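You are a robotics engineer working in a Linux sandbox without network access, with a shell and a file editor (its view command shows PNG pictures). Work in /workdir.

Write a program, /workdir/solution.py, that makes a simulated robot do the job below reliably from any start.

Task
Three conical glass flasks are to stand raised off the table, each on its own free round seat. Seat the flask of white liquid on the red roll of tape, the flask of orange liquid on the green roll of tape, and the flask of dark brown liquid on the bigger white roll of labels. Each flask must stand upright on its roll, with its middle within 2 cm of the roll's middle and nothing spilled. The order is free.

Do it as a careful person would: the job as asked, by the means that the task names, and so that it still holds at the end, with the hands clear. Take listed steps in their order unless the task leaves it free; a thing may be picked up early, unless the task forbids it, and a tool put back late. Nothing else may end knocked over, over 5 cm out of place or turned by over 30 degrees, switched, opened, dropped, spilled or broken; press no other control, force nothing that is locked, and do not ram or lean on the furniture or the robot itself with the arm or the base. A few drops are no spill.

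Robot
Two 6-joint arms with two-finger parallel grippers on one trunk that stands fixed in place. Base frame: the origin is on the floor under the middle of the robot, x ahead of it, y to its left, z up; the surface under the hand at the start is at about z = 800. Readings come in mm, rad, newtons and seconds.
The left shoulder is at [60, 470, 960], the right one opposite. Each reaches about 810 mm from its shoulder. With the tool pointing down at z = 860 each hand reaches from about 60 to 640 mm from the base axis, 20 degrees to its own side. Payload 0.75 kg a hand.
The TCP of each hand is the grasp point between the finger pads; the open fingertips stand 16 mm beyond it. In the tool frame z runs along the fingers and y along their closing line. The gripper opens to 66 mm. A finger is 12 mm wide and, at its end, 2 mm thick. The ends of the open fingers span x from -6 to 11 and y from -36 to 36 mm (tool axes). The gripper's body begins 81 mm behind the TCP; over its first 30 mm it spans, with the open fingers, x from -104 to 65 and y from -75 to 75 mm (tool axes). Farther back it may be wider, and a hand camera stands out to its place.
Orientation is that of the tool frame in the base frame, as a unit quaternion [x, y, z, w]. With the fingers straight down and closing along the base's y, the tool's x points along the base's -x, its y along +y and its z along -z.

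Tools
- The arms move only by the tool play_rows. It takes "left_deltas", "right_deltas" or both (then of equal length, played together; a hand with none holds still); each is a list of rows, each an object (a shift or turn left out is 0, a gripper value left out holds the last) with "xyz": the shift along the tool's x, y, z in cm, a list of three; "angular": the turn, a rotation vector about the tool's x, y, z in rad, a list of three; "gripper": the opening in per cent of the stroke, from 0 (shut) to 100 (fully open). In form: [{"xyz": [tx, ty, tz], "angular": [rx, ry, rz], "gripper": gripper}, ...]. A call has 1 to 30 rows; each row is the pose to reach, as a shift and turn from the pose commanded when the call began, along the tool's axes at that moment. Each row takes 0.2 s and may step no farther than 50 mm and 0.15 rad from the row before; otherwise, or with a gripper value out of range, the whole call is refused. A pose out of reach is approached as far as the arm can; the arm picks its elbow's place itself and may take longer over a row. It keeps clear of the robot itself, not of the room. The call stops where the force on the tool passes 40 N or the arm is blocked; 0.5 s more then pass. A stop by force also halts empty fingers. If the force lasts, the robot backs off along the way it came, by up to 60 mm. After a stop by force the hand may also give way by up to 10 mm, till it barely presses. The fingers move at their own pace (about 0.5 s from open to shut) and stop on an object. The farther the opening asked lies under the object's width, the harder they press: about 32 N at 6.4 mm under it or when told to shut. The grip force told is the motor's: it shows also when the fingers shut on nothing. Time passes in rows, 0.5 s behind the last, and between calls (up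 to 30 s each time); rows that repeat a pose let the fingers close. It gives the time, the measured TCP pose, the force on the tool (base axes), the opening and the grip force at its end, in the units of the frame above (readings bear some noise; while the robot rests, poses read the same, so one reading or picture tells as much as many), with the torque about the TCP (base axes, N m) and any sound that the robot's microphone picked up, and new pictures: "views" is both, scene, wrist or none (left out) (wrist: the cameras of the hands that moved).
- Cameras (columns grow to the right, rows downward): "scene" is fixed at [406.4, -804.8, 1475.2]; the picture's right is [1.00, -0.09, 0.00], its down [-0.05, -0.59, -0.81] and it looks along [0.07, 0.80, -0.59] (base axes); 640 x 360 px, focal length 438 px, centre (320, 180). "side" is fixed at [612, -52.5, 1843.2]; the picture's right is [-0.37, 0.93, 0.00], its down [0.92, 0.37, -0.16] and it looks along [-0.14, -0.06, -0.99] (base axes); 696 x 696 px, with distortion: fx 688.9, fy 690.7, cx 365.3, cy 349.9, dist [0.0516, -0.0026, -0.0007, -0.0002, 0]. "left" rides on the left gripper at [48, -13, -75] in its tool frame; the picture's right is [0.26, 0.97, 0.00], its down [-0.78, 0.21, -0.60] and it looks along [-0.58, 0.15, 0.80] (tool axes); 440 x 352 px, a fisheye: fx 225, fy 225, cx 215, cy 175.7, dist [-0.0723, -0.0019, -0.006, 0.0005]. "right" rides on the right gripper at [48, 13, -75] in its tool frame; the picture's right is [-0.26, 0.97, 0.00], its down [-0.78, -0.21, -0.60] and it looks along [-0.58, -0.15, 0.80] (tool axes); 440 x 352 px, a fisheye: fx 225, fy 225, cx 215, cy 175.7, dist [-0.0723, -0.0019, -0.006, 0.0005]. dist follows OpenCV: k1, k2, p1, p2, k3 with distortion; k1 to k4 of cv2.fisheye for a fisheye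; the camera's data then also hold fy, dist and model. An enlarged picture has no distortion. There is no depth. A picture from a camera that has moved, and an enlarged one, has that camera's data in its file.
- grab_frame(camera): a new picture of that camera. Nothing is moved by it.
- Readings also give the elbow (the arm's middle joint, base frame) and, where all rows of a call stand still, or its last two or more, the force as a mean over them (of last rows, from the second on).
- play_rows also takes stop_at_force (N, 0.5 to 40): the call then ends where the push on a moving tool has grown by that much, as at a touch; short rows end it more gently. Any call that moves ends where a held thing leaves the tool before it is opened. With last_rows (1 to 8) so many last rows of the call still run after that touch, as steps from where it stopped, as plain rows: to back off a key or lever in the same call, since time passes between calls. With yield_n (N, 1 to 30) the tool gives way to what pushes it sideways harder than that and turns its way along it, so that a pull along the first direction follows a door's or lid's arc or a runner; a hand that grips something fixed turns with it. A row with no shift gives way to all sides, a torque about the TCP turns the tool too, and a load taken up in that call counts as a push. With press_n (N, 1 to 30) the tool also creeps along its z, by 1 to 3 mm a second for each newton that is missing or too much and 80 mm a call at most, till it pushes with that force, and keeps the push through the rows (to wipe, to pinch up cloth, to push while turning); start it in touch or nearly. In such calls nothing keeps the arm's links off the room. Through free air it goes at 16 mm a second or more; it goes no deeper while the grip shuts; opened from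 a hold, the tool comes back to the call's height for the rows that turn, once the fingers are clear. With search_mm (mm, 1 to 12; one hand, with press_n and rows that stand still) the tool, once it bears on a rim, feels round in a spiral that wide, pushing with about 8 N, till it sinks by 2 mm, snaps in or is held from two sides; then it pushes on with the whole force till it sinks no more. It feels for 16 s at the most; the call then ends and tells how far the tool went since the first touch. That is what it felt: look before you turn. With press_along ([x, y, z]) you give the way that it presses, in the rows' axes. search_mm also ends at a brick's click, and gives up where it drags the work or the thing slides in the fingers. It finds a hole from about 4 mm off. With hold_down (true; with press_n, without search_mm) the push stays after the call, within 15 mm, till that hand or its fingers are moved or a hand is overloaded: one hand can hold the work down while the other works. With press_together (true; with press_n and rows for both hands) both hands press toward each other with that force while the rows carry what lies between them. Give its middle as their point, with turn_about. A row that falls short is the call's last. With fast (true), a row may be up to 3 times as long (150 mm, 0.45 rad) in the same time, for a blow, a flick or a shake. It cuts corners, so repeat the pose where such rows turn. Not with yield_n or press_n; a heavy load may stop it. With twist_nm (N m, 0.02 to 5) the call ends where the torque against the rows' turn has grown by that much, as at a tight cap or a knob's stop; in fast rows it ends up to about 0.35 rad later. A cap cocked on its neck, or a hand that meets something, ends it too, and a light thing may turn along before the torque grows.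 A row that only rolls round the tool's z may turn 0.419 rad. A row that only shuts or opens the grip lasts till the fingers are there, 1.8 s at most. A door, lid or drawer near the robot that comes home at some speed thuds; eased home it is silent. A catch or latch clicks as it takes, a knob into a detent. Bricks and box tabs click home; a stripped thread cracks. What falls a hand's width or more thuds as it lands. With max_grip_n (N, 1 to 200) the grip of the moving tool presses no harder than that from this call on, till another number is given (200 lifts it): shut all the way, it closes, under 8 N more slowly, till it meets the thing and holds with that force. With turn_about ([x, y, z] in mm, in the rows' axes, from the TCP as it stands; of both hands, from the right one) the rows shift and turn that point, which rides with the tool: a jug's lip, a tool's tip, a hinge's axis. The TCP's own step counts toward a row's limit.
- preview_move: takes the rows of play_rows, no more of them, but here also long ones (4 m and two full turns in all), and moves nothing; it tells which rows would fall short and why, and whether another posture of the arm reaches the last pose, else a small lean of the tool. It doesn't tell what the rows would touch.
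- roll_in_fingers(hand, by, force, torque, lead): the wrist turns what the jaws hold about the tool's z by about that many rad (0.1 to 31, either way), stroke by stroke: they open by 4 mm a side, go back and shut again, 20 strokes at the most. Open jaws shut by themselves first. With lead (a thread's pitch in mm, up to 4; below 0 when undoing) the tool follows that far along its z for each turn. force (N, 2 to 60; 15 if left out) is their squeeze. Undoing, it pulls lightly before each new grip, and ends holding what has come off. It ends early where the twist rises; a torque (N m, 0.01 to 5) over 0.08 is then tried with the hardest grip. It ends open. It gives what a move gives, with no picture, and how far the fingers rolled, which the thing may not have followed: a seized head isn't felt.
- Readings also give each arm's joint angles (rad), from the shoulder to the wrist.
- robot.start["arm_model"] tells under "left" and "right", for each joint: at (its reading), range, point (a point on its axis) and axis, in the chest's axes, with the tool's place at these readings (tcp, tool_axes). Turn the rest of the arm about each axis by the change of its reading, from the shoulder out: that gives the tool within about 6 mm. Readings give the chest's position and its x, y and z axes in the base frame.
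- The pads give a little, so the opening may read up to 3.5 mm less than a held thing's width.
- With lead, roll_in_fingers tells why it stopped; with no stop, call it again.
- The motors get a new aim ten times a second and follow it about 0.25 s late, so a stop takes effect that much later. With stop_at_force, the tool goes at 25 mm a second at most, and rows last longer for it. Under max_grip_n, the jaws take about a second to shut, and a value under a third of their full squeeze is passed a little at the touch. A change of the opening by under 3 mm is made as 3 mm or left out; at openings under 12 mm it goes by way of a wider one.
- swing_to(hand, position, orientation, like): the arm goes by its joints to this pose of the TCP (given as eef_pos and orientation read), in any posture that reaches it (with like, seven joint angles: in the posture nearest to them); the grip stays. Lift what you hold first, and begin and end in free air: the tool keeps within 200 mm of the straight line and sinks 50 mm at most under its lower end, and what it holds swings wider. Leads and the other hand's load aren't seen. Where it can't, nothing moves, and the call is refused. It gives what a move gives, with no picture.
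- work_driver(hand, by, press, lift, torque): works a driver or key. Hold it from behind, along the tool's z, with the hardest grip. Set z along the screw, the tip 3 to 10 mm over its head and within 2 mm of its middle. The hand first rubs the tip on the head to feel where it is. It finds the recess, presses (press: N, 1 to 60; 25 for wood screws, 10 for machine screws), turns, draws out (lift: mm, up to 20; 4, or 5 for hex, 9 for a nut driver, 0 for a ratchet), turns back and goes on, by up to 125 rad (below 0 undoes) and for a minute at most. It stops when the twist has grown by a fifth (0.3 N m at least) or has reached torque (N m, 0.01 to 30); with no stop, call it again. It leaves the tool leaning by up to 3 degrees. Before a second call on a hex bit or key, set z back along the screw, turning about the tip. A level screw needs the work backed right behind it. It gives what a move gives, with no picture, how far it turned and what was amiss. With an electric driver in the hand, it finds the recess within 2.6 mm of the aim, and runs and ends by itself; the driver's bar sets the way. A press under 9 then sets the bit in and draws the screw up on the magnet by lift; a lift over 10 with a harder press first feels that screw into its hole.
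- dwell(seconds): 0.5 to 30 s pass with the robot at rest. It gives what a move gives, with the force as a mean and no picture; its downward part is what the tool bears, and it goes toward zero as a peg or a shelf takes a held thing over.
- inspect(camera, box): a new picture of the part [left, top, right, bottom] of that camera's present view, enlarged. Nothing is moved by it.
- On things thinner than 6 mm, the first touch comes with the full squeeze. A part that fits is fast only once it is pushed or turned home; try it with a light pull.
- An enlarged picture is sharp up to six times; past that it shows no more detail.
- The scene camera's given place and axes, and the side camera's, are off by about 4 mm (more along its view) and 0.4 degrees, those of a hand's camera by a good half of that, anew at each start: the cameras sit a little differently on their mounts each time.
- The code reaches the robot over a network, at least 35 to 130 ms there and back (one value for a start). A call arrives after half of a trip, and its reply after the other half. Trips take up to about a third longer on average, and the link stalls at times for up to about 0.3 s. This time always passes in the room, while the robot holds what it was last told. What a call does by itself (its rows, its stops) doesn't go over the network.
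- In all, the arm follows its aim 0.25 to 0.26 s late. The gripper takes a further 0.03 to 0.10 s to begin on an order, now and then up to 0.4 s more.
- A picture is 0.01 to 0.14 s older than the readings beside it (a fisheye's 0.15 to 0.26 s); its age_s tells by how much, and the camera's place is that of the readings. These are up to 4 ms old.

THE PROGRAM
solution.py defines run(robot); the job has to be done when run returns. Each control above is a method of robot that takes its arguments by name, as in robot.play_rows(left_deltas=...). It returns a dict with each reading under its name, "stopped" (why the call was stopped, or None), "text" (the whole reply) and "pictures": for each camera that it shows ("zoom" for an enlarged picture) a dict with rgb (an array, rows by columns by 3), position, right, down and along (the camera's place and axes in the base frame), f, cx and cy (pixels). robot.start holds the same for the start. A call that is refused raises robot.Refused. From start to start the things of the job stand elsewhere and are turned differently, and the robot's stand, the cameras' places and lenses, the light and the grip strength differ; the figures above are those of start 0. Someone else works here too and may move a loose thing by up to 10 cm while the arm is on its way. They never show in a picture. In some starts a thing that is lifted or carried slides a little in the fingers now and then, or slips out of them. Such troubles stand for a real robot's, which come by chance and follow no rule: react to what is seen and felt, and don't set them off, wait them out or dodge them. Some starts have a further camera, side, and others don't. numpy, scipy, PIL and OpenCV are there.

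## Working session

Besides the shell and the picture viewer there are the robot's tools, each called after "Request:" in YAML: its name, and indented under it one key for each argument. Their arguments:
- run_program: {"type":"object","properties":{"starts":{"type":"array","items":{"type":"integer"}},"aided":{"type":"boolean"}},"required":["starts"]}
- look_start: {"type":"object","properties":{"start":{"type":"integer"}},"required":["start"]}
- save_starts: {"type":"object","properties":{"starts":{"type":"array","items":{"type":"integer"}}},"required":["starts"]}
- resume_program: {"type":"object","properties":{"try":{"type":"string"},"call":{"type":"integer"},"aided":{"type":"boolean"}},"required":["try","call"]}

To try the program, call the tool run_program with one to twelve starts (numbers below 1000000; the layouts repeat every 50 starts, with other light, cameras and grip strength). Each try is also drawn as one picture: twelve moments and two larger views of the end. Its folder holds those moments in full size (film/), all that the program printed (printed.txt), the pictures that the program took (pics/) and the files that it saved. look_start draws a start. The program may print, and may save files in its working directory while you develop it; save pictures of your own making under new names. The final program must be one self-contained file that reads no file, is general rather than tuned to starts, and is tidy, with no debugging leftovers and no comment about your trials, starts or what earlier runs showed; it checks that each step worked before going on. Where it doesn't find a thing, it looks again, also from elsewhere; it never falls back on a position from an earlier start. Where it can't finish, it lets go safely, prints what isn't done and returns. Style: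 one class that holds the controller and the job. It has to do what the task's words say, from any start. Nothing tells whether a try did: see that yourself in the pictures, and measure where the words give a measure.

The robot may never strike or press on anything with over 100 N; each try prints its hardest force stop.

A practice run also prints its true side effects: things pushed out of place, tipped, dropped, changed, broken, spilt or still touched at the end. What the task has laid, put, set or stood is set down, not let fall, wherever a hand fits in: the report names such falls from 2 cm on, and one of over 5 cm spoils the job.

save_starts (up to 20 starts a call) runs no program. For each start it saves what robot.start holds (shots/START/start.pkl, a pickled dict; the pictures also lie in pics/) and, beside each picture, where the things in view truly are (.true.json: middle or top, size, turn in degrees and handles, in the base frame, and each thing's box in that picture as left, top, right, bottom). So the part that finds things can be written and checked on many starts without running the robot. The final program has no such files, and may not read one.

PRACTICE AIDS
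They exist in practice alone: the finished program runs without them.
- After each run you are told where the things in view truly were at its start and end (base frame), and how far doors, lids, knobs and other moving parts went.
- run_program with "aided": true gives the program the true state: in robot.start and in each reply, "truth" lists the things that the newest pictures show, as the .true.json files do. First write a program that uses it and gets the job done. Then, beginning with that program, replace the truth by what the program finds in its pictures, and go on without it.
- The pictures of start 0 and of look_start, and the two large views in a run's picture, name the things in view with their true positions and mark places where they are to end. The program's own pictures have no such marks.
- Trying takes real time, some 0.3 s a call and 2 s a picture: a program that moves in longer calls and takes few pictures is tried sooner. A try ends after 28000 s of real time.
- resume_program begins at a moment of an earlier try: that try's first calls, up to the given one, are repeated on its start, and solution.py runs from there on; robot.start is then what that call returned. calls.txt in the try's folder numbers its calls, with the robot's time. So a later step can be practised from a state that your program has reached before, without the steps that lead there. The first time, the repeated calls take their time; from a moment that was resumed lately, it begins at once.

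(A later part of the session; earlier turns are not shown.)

```bash
cd /workdir; cat > show.py <<'E'
import pickle, json, numpy as np, glob
for i in range(60):
    s=pickle.load(open(f'shots/{i}/start.pkl','rb'))
    al={}
    for f in glob.glob(f'shots/{i}/pics/*.true.json'):
        for th in json.load(open(f))['things']:
            al[(th['name'],tuple(th.get('centre',th.get('top',[0]))))]=th
    print(i, s['left_eef_pos'], s['right_eef_pos'], s['pictures']['scene']['position'], 'side' in s['pictures'] and s['pictures']['side']['position'])
    print('    ', ' '.join(f"{k[0][:5]}{[int(x) for x in k[1][:2]]}" for k in sorted(al)))
    for k,th in al.items():
        if 'size' not in th: print('      ',th)
E
python3 show.py
```

```text
0 [349.3, 59.9, 1033.8] [292.8, -200.0, 1108.9] [ 406.4 -804.8 1475.2] [ 612.   -52.5 1843.2]
     conic[420, -250] conic[420, -100] conic[420, 50] insul[662, -98] insul[670, 151] label[668, -319]
1 [319.6, 153.3, 1070.0] [273.3, -96.6, 1090.1] [ 887.8 -397.4 1548.5] [ 432.7 -116.3 1821.6]
     conic[420, -150] conic[420, 0] conic[420, 150] insul[470, 267] insul[581, 24] label[551, -288]
2 [320.8, 149.2, 1035.8] [369.7, -196.9, 1036.2] [ 940.    91.8 1592.9] [ 361.7  -37.2 1776.6]
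     conic[420, -150] conic[420, 0] conic[420, 150] cross[550, -500] insul[541, 105] insul[610, -10] label[661, -175] plier[550, -428]
3 [326.2, 138.4, 1036.2] [320.6, -150.4, 1035.8] [ 880.3  456.1 1504.1] [ 578.8   84.7 2138.7]
     conic[470, -150] conic[470, 0] conic[470, 150] insul[623, 22] insul[629, 162] label[730, -215] plier[600, -428]
4 [348.6, 65.1, 1034.2] [314.7, -162.4, 1036.3] [ 868.8  452.5 1482.7] [ 622.9  304.1 2113.5]
     conic[420, -200] conic[420, -50] conic[420, 100] insul[525, -134] insul[661, 105] label[551, -293]
5 [301.6, 186.3, 1108.4] [276.4, -87.7, 1068.7] [ 869.2 -255.9 1442.8] [ 674.5  165.8 2025.8]
     conic[420, -100] conic[420, 50] conic[420, 200] insul[520, 122] insul[568, 33] label[524, -74]
6 [337.6, 106.0, 1035.7] [317.0, -157.3, 1065.2] [ 985.6  293.2 1528.3] [ 627.3 -311.9 1769. ]
     conic[420, -250] conic[420, -100] conic[420, 50] insul[531, 35] insul[660, 151] label[674, -191]
7 [323.0, 145.7, 1064.6] [320.6, -150.4, 1036.3] [ 493.8  637.7 1564.8] [ 447.4  -17.1 1810.8]
     conic[420, -150] conic[420, 0] conic[420, 150] insul[576, -106] insul[628, 255] label[689, -104] plier[550, -428]
8 [343.5, 87.1, 1035.5] [300.4, -187.5, 1091.4] [ 896.4 -438.  1519.5] [ 664.3 -190.7 2105.9]
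     conic[420, -200] conic[420, -50] conic[420, 100] insul[529, 58] insul[548, -64] label[620, -263]
9 [267.3, 113.9, 1077.7] [279.4, -78.3, 1069.8] [ 978.   503.2 1414.2] [ 525.6 -258.1 1786.4]
     conic[420, -150] conic[420, 0] conic[420, 150] insul[598, 256] insul[656, 61] label[649, -216]
10 [355.6, 221.0, 1075.5] [281.1, -71.9, 1074.9] [1110.5 -399.9 1794.8] [ 523.9   93.7 1775.6]
     conic[420, -150] conic[420, 0] conic[420, 150] insul[503, 250] insul[532, 131] label[615, -178]
11 [325.2, 140.7, 1035.6] [343.8, -82.7, 1034.7] [ 702.1  658.6 1459.7] [ 560.2 -154.2 2144.1]
     conic[420, -150] conic[420, 0] conic[420, 150] insul[551, 53] insul[617, 230] label[628, -62]
12 [304.9, 181.2, 1086.0] [284.0, -57.6, 1056.1] [1102.5  455.  1437.5] [ 539.5  216.5 1848.4]
     conic[470, -100] conic[470, 50] conic[470, 200] insul[671, 318] insul[686, 111] label[521, -208]
13 [352.2, 689.2, 1085.3] [296.6, -193.9, 1121.3] [1144.9  341.2 1697.2] [ 721.6  -42.4 1925.4]
     conic[470, -200] conic[470, -50] conic[470, 100] insul[560, 173] insul[657, -98] label[641, -263] spong[500, 840] tongs[696, 665]
       {'name': 'sponge', 'centre': [500.0, 840.0, 816.0], 'corners': [[522.0, 790.0, 803.0], [538.0, 879.0, 803.0], [479.0, 889.0, 817.0], [463.0, 801.0, 829.0]], 'top_z': 832.0, 'box': [240, 138, 288, 187]}
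14 [318.7, 154.3, 1035.7] [284.2, -57.5, 1061.0] [ 828.3  806.6 1801. ] [ 648.5   99.5 1774.8]
     conic[420, -100] conic[420, 50] conic[420, 200] insul[518, 317] insul[592, 64] label[611, -156]
15 [364.5, 205.8, 1036.2] [346.0, -77.0, 1034.8] [ 582.3 -548.  1395.6] [ 415.6  157.8 1767.1]
     conic[420, -50] conic[420, 100] conic[420, 250] cross[550, -400] glass[750, 100] insul[571, 179] insul[664, 140] label[629, -38] plier[550, -328]
16 [285.7, 52.5, 1068.0] [341.6, -241.3, 1036.5] [ 773.  -817.5 1848.9] [ 741.7   47.6 2094. ]
     conic[420, -200] conic[420, -50] conic[420, 100] cross[550, -550] insul[544, 30] insul[551, -70] label[590, -345] plier[550, -478]
17 [334.0, 117.9, 1035.1] [328.0, -132.9, 1035.6] [1021.5 -557.9 1864.1] [ 458.4   78.4 2177.5]
     conic[420, -150] conic[420, 0] conic[420, 150] insul[537, 50] insul[581, 185] label[535, -260] plier[550, -428]
18 [274.5, 94.4, 1096.1] [350.0, -229.4, 1070.1] [ 945.9 -405.6 1514.6] [ 422.8  -30.8 1790.1]
     conic[420, -250] conic[420, -100] conic[420, 50] insul[551, -28] insul[609, 76] label[644, -149] plier[550, -528]
19 [265.0, 118.3, 1095.7] [339.4, -100.9, 1035.0] [ 842.6  212.9 1640.2] [ 600.5 -224.1 2110.8]
     conic[420, -150] conic[420, 0] conic[420, 150] insul[602, 53] insul[622, 151] label[546, -65] plier[550, -428]
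20 [280.9, 72.9, 1073.6] [367.0, -201.3, 1036.8] [ 937.2  601.7 1831.5] [ 316.1  219.9 1758.9]
     conic[420, -200] conic[420, -50] conic[420, 100] insul[567, 193] insul[591, -24] label[636, -224] plier[550, -478]
21 [340.9, 95.4, 1034.6] [310.8, -169.8, 1088.3] [ 989.2  308.8 1401.8] [ 664.7  -80.9 1731.3]
     conic[470, -200] conic[470, -50] conic[470, 100] insul[642, -86] insul[649, 42] label[628, -205]
22 [275.6, 90.4, 1059.9] [332.8, -254.1, 1118.5] [1059.6  249.7 1465. ] [ 469.7  -20.7 1832.2]
     conic[420, -250] conic[420, -100] conic[420, 50] insul[646, -83] insul[672, 102] label[601, -201]
23 [317.2, 158.6, 1092.5] [361.9, -208.9, 1036.4] [ 931.5 -491.5 1515.2] [ 611.3   79.7 2189.2]
     conic[420, -150] conic[420, 0] conic[420, 150] cross[550, -500] insul[558, -62] insul[643, 208] label[608, -243] plier[550, -428]
24 [328.2, 134.4, 1036.2] [317.4, -156.3, 1067.4] [1043.3 -172.  1545. ] [ 809.1  -41.9 2136.5]
     conic[420, -150] conic[420, 0] conic[420, 150] insul[543, 281] insul[566, 42] label[574, -280] plier[550, -428]
25 [352.1, 37.1, 1033.9] [283.8, -212.6, 1142.3] [ 909.  -389.3 1595.7] [ 235.5  113.5 2114.7]
     conic[420, -250] conic[420, -100] conic[420, 50] insul[614, 67] insul[658, -124] label[609, -300]
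26 [312.3, 167.4, 1058.4] [326.9, -136.3, 1059.4] [ 920.5 -389.3 1505.9] [ 415.1  170.  1775.8]
     conic[420, -100] conic[420, 50] conic[420, 200] insul[585, 197] insul[604, -4] label[688, -162] plier[550, -378]
27 [273.4, 96.6, 1076.2] [321.4, -148.7, 1035.9] [ 850.7 -455.5 1495.6] [ 540.7   67.  1765.6]
     conic[420, -150] conic[420, 0] conic[420, 150] insul[595, 88] insul[652, -78] label[544, -191] plier[550, -428]
28 [403.5, 243.9, 1035.4] [279.7, -77.0, 1069.9] [ 864.6 -493.2 1463.2] [ 433.1  -27.  1812. ]
     conic[420, -150] conic[420, 0] conic[420, 150] insul[645, 222] insul[652, 64] label[674, -115]
29 [327.1, 137.1, 1035.8] [262.3, -124.0, 1095.1] [ 984.5 -476.  1384.6] [ 615.1   28.3 1801.9]
     conic[420, -150] conic[420, 0] conic[420, 150] insul[539, 93] insul[664, 161] label[608, -130]
30 [274.5, 95.2, 1056.0] [265.9, -115.8, 1066.2] [ 444.3 -712.1 1468.4] [ 422.5  -84.2 1833.6]
     conic[420, -150] conic[420, 0] conic[420, 150] insul[545, -43] insul[656, 173] label[652, -202]
31 [278.8, 79.4, 1071.6] [324.5, -141.7, 1035.7] [ 859.7  403.6 1439.7] [ 581.6  -66.2 1743.1]
     conic[420, -150] conic[420, 0] conic[420, 150] insul[520, 124] insul[578, -26] label[595, -207] plier[550, -428]
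32 [322.7, 144.9, 1036.6] [262.3, -124.2, 1088.8] [ 956.6 -341.3 1525.3] [ 612.2  120.  1788.6]
     conic[470, -150] conic[470, 0] conic[470, 150] insul[544, 279] insul[637, -36] label[656, -208]
33 [335.9, 112.2, 1035.7] [362.3, -209.3, 1036.6] [ 692.6  599.6 1413.2] [ 725.9   86.4 2144.6]
     conic[420, -200] conic[420, -50] conic[420, 100] insul[528, -141] insul[548, 182] label[529, -342] plier[550, -478]
34 [340.9, 95.8, 1035.2] [310.0, -171.5, 1090.3] [ 886.3  280.2 1544.8] [ 426.3 -279.9 2112.2]
     conic[420, -200] conic[420, -50] conic[420, 100] insul[527, 30] insul[643, 61] label[555, -99]
35 [334.2, 117.4, 1035.3] [259.1, -130.6, 1108.8] [1002.1 -666.8 1766.4] [ 608.9  -49.6 1786.9]
     conic[420, -150] conic[420, 0] conic[420, 150] insul[537, -85] insul[692, 101] label[675, -101]
36 [326.0, 139.1, 1036.3] [277.0, -85.4, 1058.5] [ 738.5  510.5 1545.7] [ 516.6  -13.8 1796.5]
     conic[420, -150] conic[420, 0] conic[420, 150] insul[584, 56] insul[598, 193] label[531, -62]
37 [305.1, 181.2, 1119.8] [340.5, -96.5, 1035.2] [1138.3  494.7 1735.8] [ 434.7  -88.2 1754.2]
     conic[420, -150] conic[420, 0] conic[420, 150] insul[502, 248] insul[627, 24] label[621, -101]
38 [267.2, 113.2, 1094.9] [316.4, -159.6, 1060.9] [ 712.2  522.7 1554.8] [ 376.2   37.3 1807.8]
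     conic[420, -200] conic[420, -50] conic[420, 100] insul[521, 240] insul[578, -1] label[667, -239]
39 [324.1, 142.9, 1036.2] [270.4, -107.1, 1066.7] [ 306.9 -626.7 1364.9] [ 491.3  -81.3 1743.9]
     conic[470, -100] conic[470, 50] conic[470, 200] insul[581, 150] insul[614, 5] label[608, -150]
40 [320.1, 151.6, 1036.2] [272.9, -98.4, 1072.5] [1116.7  537.7 1697.7] [ 399.9 -109.9 1778. ]
     conic[420, -150] conic[420, 0] conic[420, 150] insul[530, -35] insul[614, 103] label[595, -168]
41 [329.9, 129.8, 1035.9] [312.5, -167.2, 1111.2] [ 780.4  618.1 1483.9] [ 548.1   24.2 1820. ]
     conic[470, -150] conic[470, 0] conic[470, 150] insul[598, 269] insul[647, -35] label[601, -201]
42 [364.2, 206.3, 1036.4] [328.8, -132.4, 1035.8] [ 913.9 -273.9 1558.8] [ 404.9  137.  1795.5]
     conic[420, -150] conic[420, 0] conic[420, 150] insul[561, 222] insul[605, 28] label[548, -179] plier[550, -428]
43 [326.7, 138.0, 1035.6] [261.7, -125.0, 1090.9] [ 992.2  337.5 1390.8] [3.890e+02 7.000e-01 1.782e+03]
     conic[420, -200] conic[420, -50] conic[420, 100] insul[517, 19] insul[612, 91] label[656, -225]
44 [280.4, 76.0, 1098.9] [343.5, -239.6, 1076.2] [ 901.4 -549.1 1469.4] [ 486.2   25.  1800.3]
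     conic[420, -250] conic[420, -100] conic[420, 50] insul[555, 153] insul[613, -4] label[706, -251] plier[550, -528]
45 [334.9, 115.0, 1035.8] [266.6, -114.4, 1082.7] [ 264.1 -656.8 1415.7] [ 403.4 -158.8 1782. ]
     conic[420, -150] conic[420, 0] conic[420, 150] insul[523, 220] insul[554, -45] label[679, -197]
46 [268.4, 110.6, 1083.6] [332.9, -121.3, 1036.0] [ 826.9  766.7 1878.3] [ 579.6 -134.7 1852.1]
     conic[420, -150] conic[420, 0] conic[420, 150] insul[578, -83] insul[635, 273] label[544, -255] plier[550, -428]
47 [350.7, 50.8, 1034.0] [294.2, -196.8, 1123.4] [ 841.2 -792.8 1817.7] [ 504.9 -233.4 2156.5]
     conic[420, -250] conic[420, -100] conic[420, 50] insul[561, 192] insul[637, -110] label[563, -317]
48 [335.7, 112.4, 1035.7] [264.7, -118.3, 1080.7] [ 853.4  369.2 1550.7] [ 324.7  140.5 1776. ]
     conic[420, -150] conic[420, 0] conic[420, 150] insul[555, 197] insul[643, -54] label[577, -240]
49 [261.5, 125.2, 1079.3] [330.7, -126.3, 1035.6] [ 838.3  586.9 1425.4] [ 670.    22.8 1797.5]
     conic[420, -150] conic[420, 0] conic[420, 150] insul[522, 81] insul[617, 223] label[626, -221] plier[550, -428]
50 [344.0, 85.3, 1034.4] [289.9, -204.1, 1147.9] [ 883.8 -543.6 1583.2] [ 487.1  -22.4 1856.8]
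     conic[420, -250] conic[420, -100] conic[420, 50] insul[662, -98] insul[670, 151] label[668, -319]
51 [327.4, 136.2, 1035.5] [330.1, -127.6, 1036.0] [ 881.5 -542.8 1419.4] [ 685.    -3.4 1776.8]
     conic[420, -150] conic[420, 0] conic[420, 150] insul[470, 267] insul[581, 24] label[551, -288] plier[550, -428]
52 [273.9, 95.3, 1074.4] [311.7, -169.0, 1075.3] [1001.  -597.3 1796.3] [ 634.2    8.9 1756.6]
     conic[420, -150] conic[420, 0] conic[420, 150] insul[541, 105] insul[610, -10] label[661, -175] plier[550, -428]
53 [330.4, 128.4, 1036.2] [261.4, -126.1, 1098.9] [ 594.9  631.8 1429.4] [ 660.7  -10.  1781.6]
     conic[470, -150] conic[470, 0] conic[470, 150] insul[623, 22] insul[629, 162] label[730, -215]
54 [286.2, 52.5, 1090.3] [297.5, -192.3, 1123.4] [1064.7  478.6 1844.2] [ 517.2  -26.3 1841.7]
     conic[420, -200] conic[420, -50] conic[420, 100] insul[525, -134] insul[661, 105] label[551, -293]
55 [352.9, 224.4, 1059.1] [327.7, -134.0, 1036.1] [ 878.   107.9 1526.1] [ 462.4   13.4 2068.5]
     conic[420, -100] conic[420, 50] conic[420, 200] insul[520, 122] insul[568, 33] label[524, -74] plier[550, -378]
56 [332.5, 121.8, 1035.8] [315.0, -160.9, 1060.2] [ 778.8  510.7 1512.5] [ 592.3  -27.4 1817.5]
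     conic[420, -250] conic[420, -100] conic[420, 50] insul[531, 35] insul[660, 151] label[674, -191]
57 [330.6, 127.6, 1035.4] [277.4, -85.2, 1079.2] [ 852.6 -462.4 1491. ] [ 586.4 -190.1 2130.6]
     conic[420, -150] conic[420, 0] conic[420, 150] insul[576, -106] insul[628, 255] label[689, -104]
58 [280.2, 76.8, 1081.5] [352.3, -224.9, 1083.6] [ 696.5  556.5 1370.6] [ 470.3  -30.7 1784.1]
     conic[420, -200] conic[420, -50] conic[420, 100] insul[529, 58] insul[548, -64] label[620, -263] plier[550, -478]
59 [265.4, 117.6, 1092.4] [269.9, -107.4, 1092.9] [ 803.7  559.8 1519.8] [ 540.1   75.1 1827.9]
     conic[420, -150] conic[420, 0] conic[420, 150] insul[598, 256] insul[656, 61] label[649, -216]
```

```bash
cd /workdir; mkdir -p tmp; cat > mont.py <<'E'
import pickle, numpy as np, cv2, sys
def mont(ims, cols, scale=1):
    ims=[cv2.resize(i,None,fx=scale,fy=scale,interpolation=cv2.INTER_AREA if scale<1 else cv2.INTER_CUBIC) for i in ims]
    h=max(i.shape[0] for i in ims); w=max(i.shape[1] for i in ims)
    rows=(len(ims)+cols-1)//cols
    out=np.zeros((h*rows,w*cols,3),np.uint8)
    for k,i in enumerate(ims):
        out[k//cols*h:k//cols*h+i.shape[0],k%cols*w:k%cols*w+i.shape[1]]=i
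    return out
if __name__=='__main__':
    cam=sys.argv[1]; a,b=int(sys.argv[2]),int(sys.argv[3])
    ims=[]
    for i in range(a,b):
        s=pickle.load(open(f'shots/{i}/start.pkl','rb'))
        im=s['pictures'][cam]['rgb'][:,:,::-1].copy()
        cv2.putText(im,str(i),(5,25),0,0.9,(0,255,255),2)
        ims.append(im)
    cv2.imwrite(sys.argv[6],mont(ims,int(sys.argv[4]),float(sys.argv[5])))
E
python3 mont.py scene 0 12 3 1 tmp/a.png; python3 mont.py side 0 12 4 0.7 tmp/b.png; python3 mont.py scene 12 24 3 1 tmp/c.png
```

```text
(no output)
```

View /workdir/tmp/a.png

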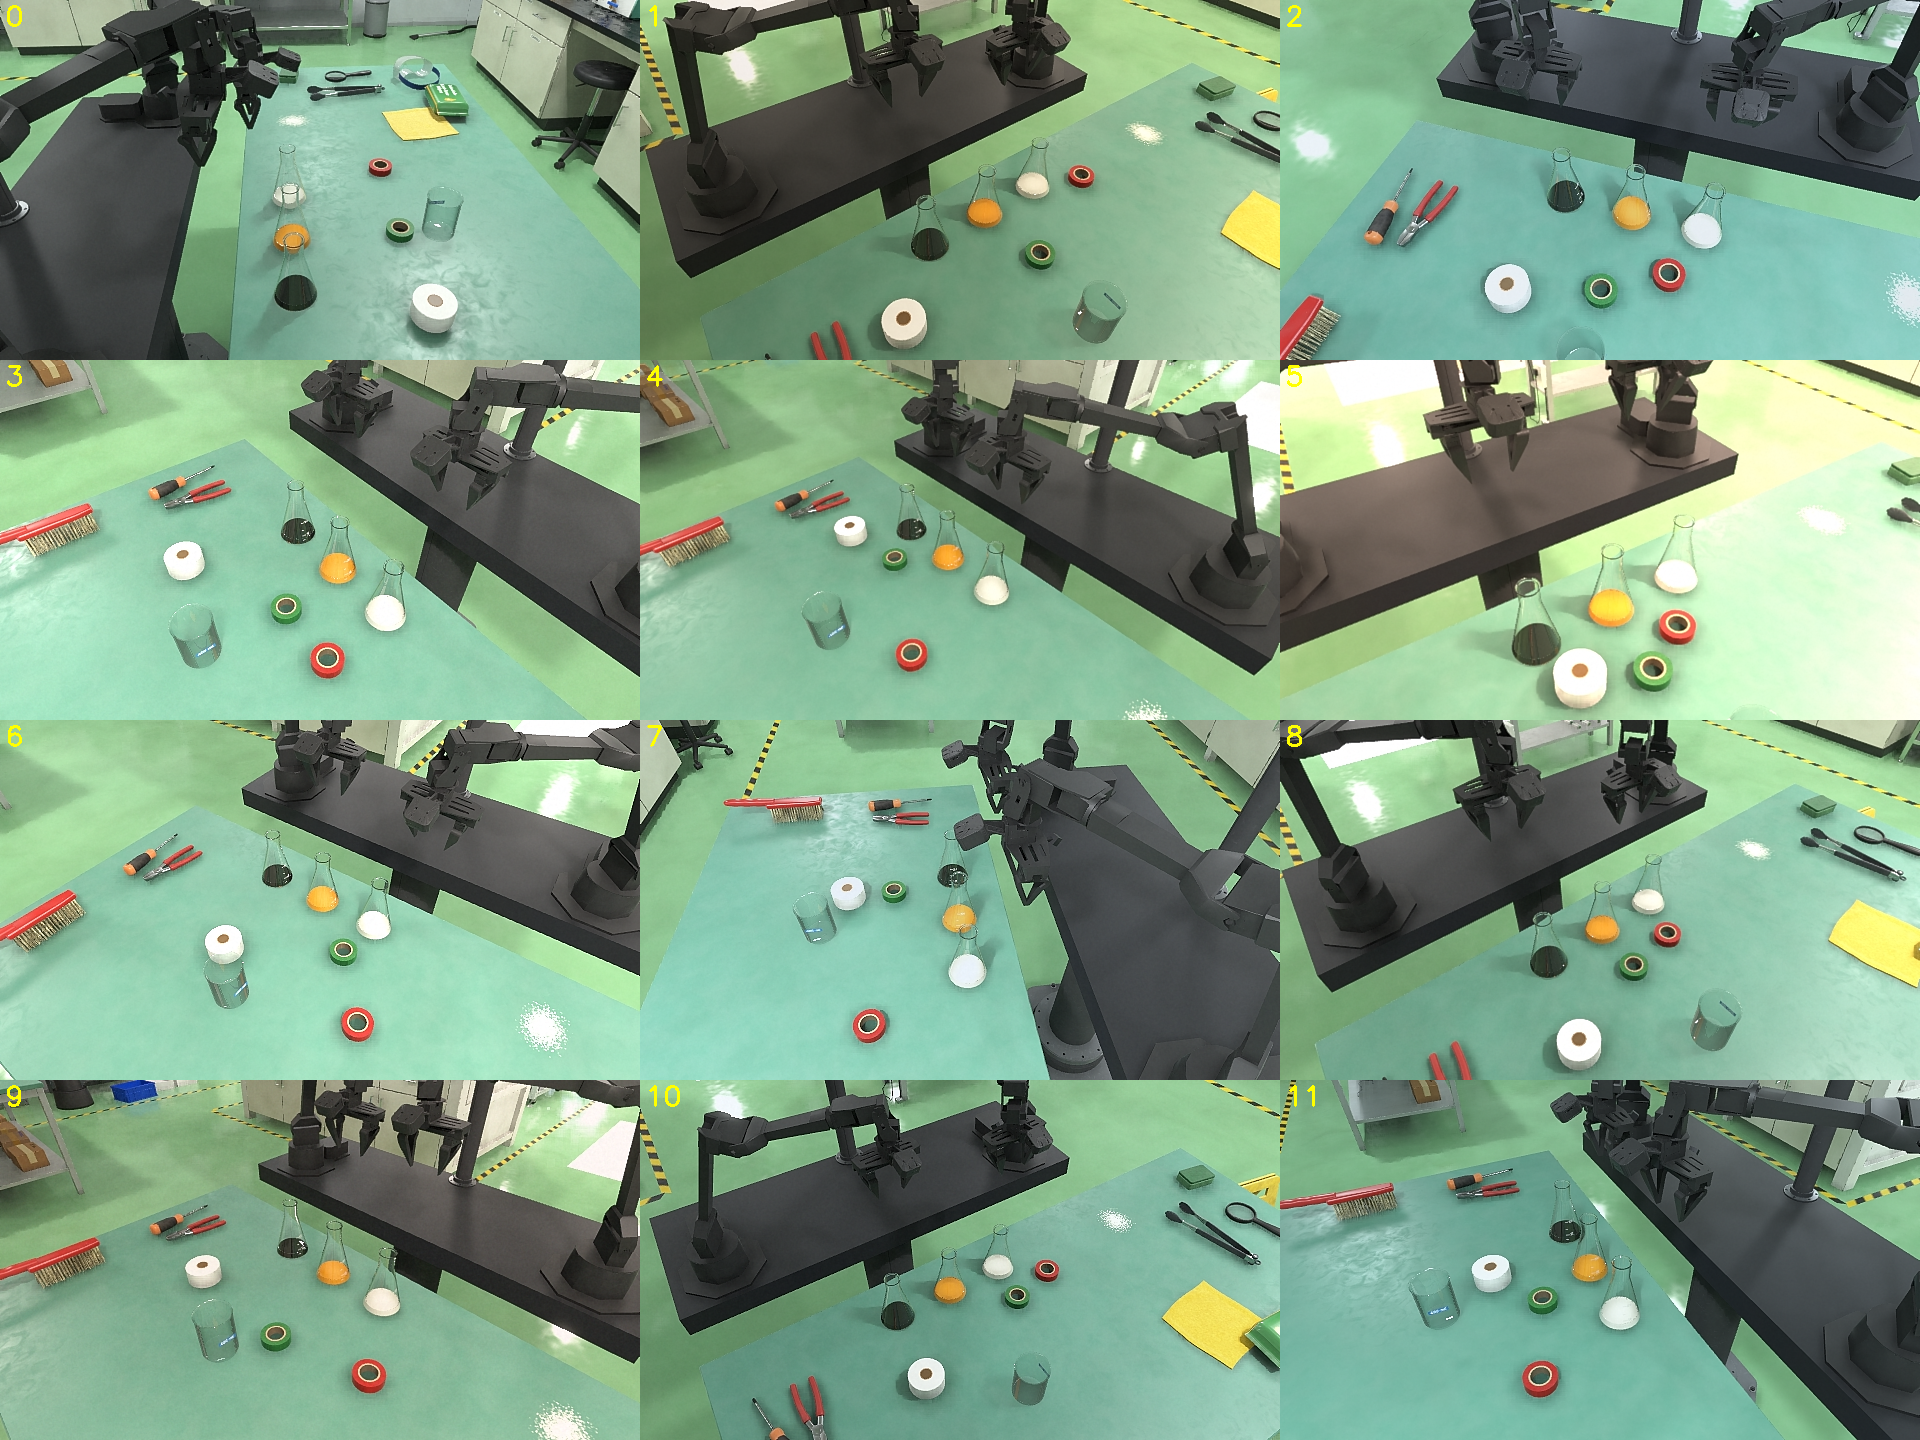

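View /workdir/tmp/b.png

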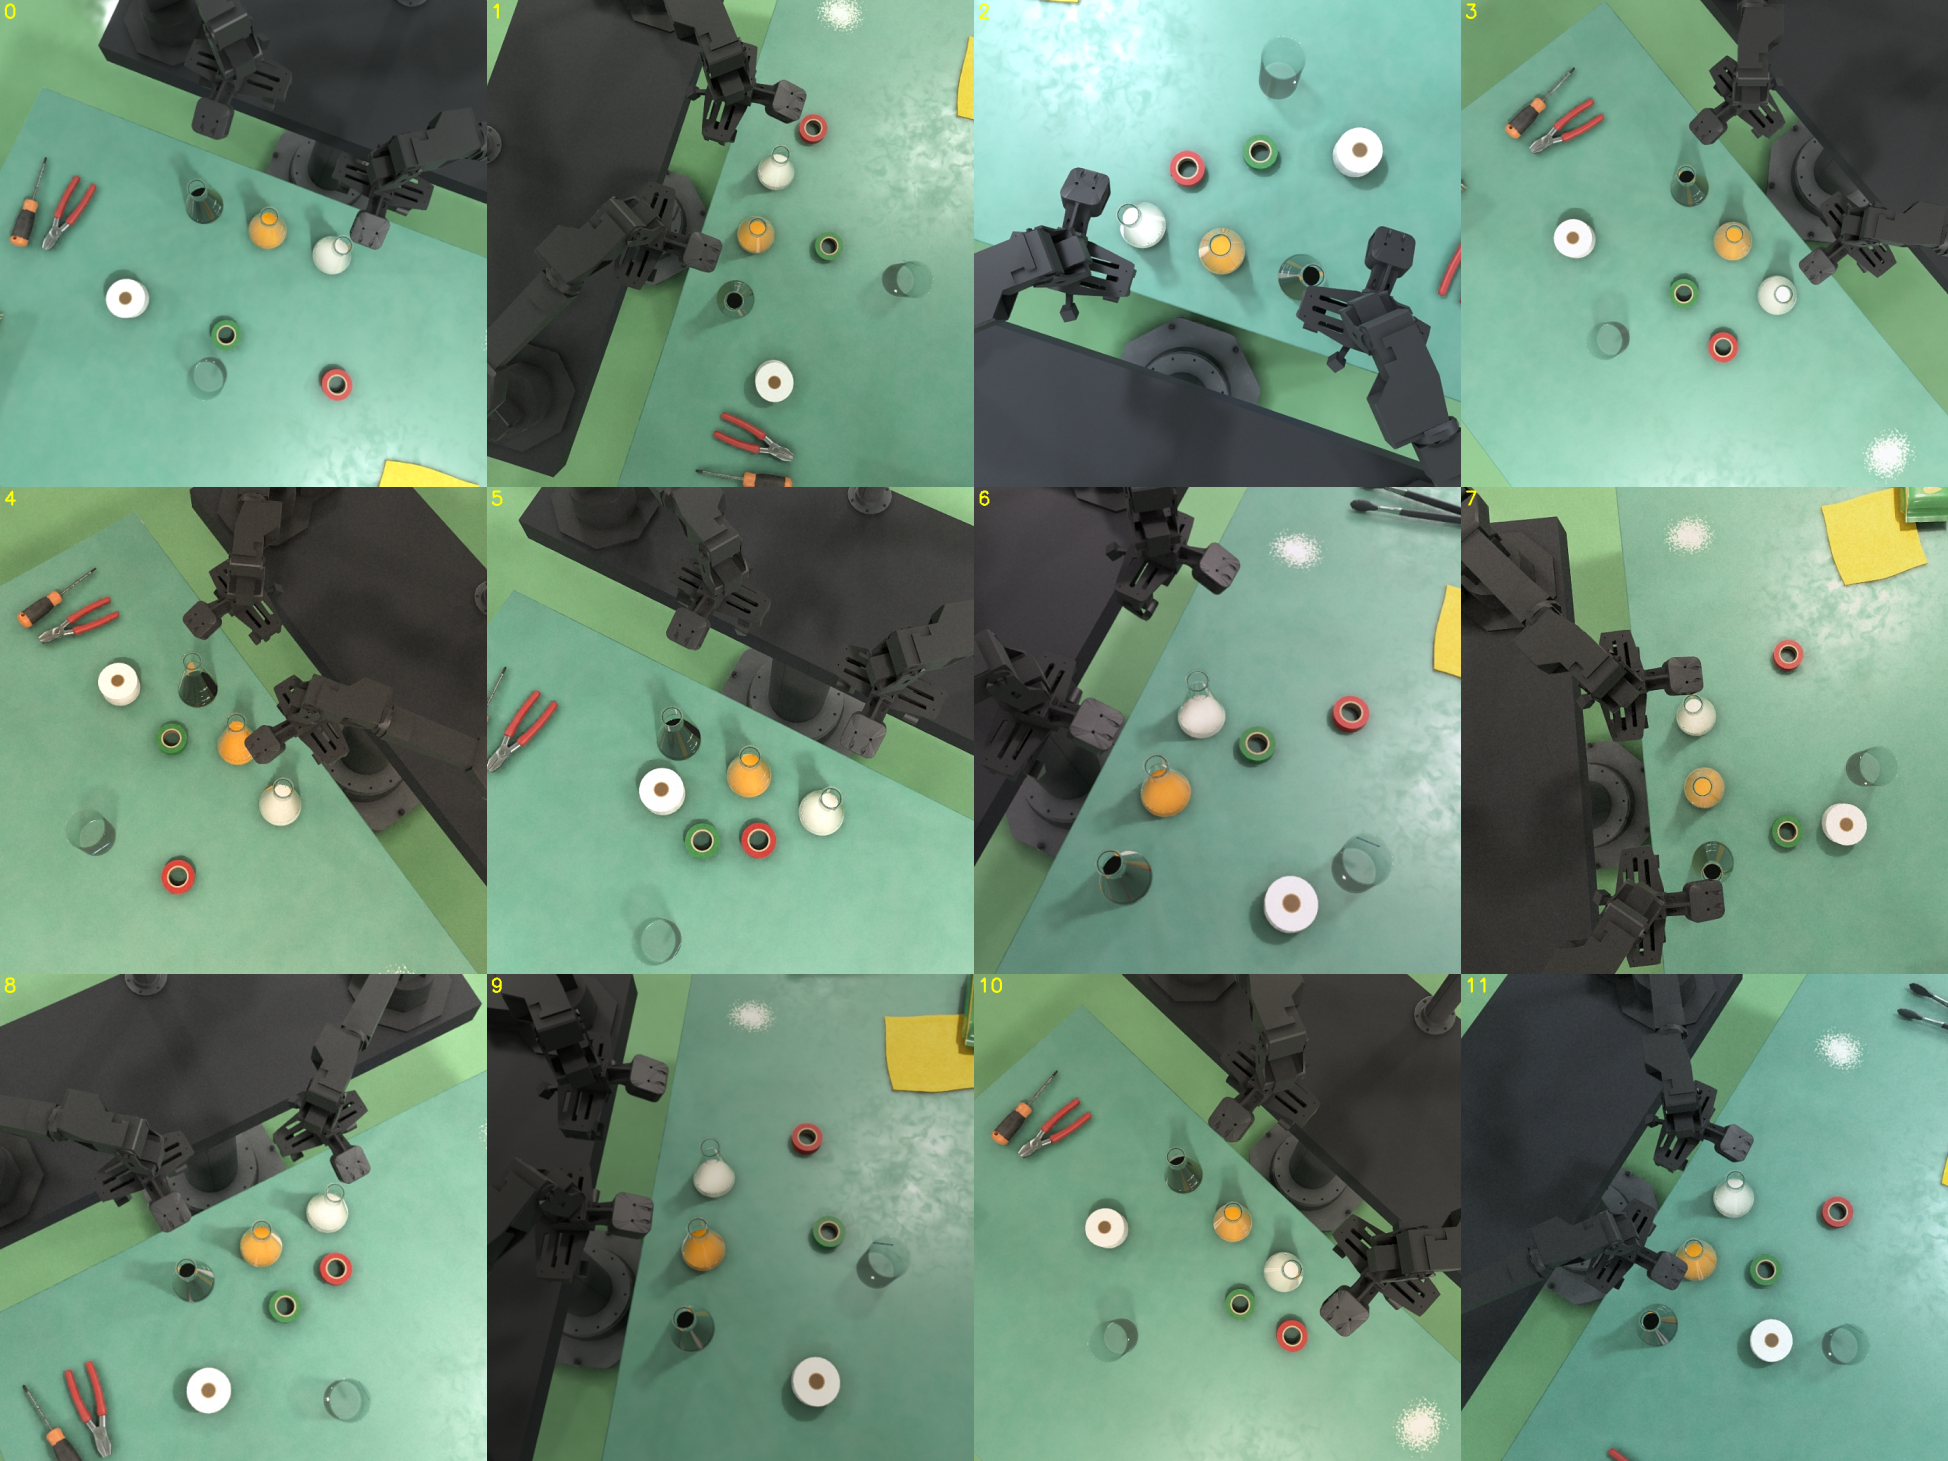

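```bash
cd /workdir; python3 mont.py left 0 12 4 1.1 tmp/a.png; python3 mont.py scene 24 60 5 0.62 tmp/b.png; python3 - <<'E'
import cv2
from mont import mont
a=cv2.imread('shots/2/pics/000_scene.png')[130:360,180:480]
b=cv2.imread('shots/6/pics/000_side.png')[230:650,140:620]
cv2.imwrite('tmp/d.png',mont([cv2.resize(a,None,fx=3.5,fy=3.5,interpolation=cv2.INTER_CUBIC),cv2.resize(b,None,fx=2,fy=2,interpolation=cv2.INTER_CUBIC)],2))
E
```

```text
(no output)
```

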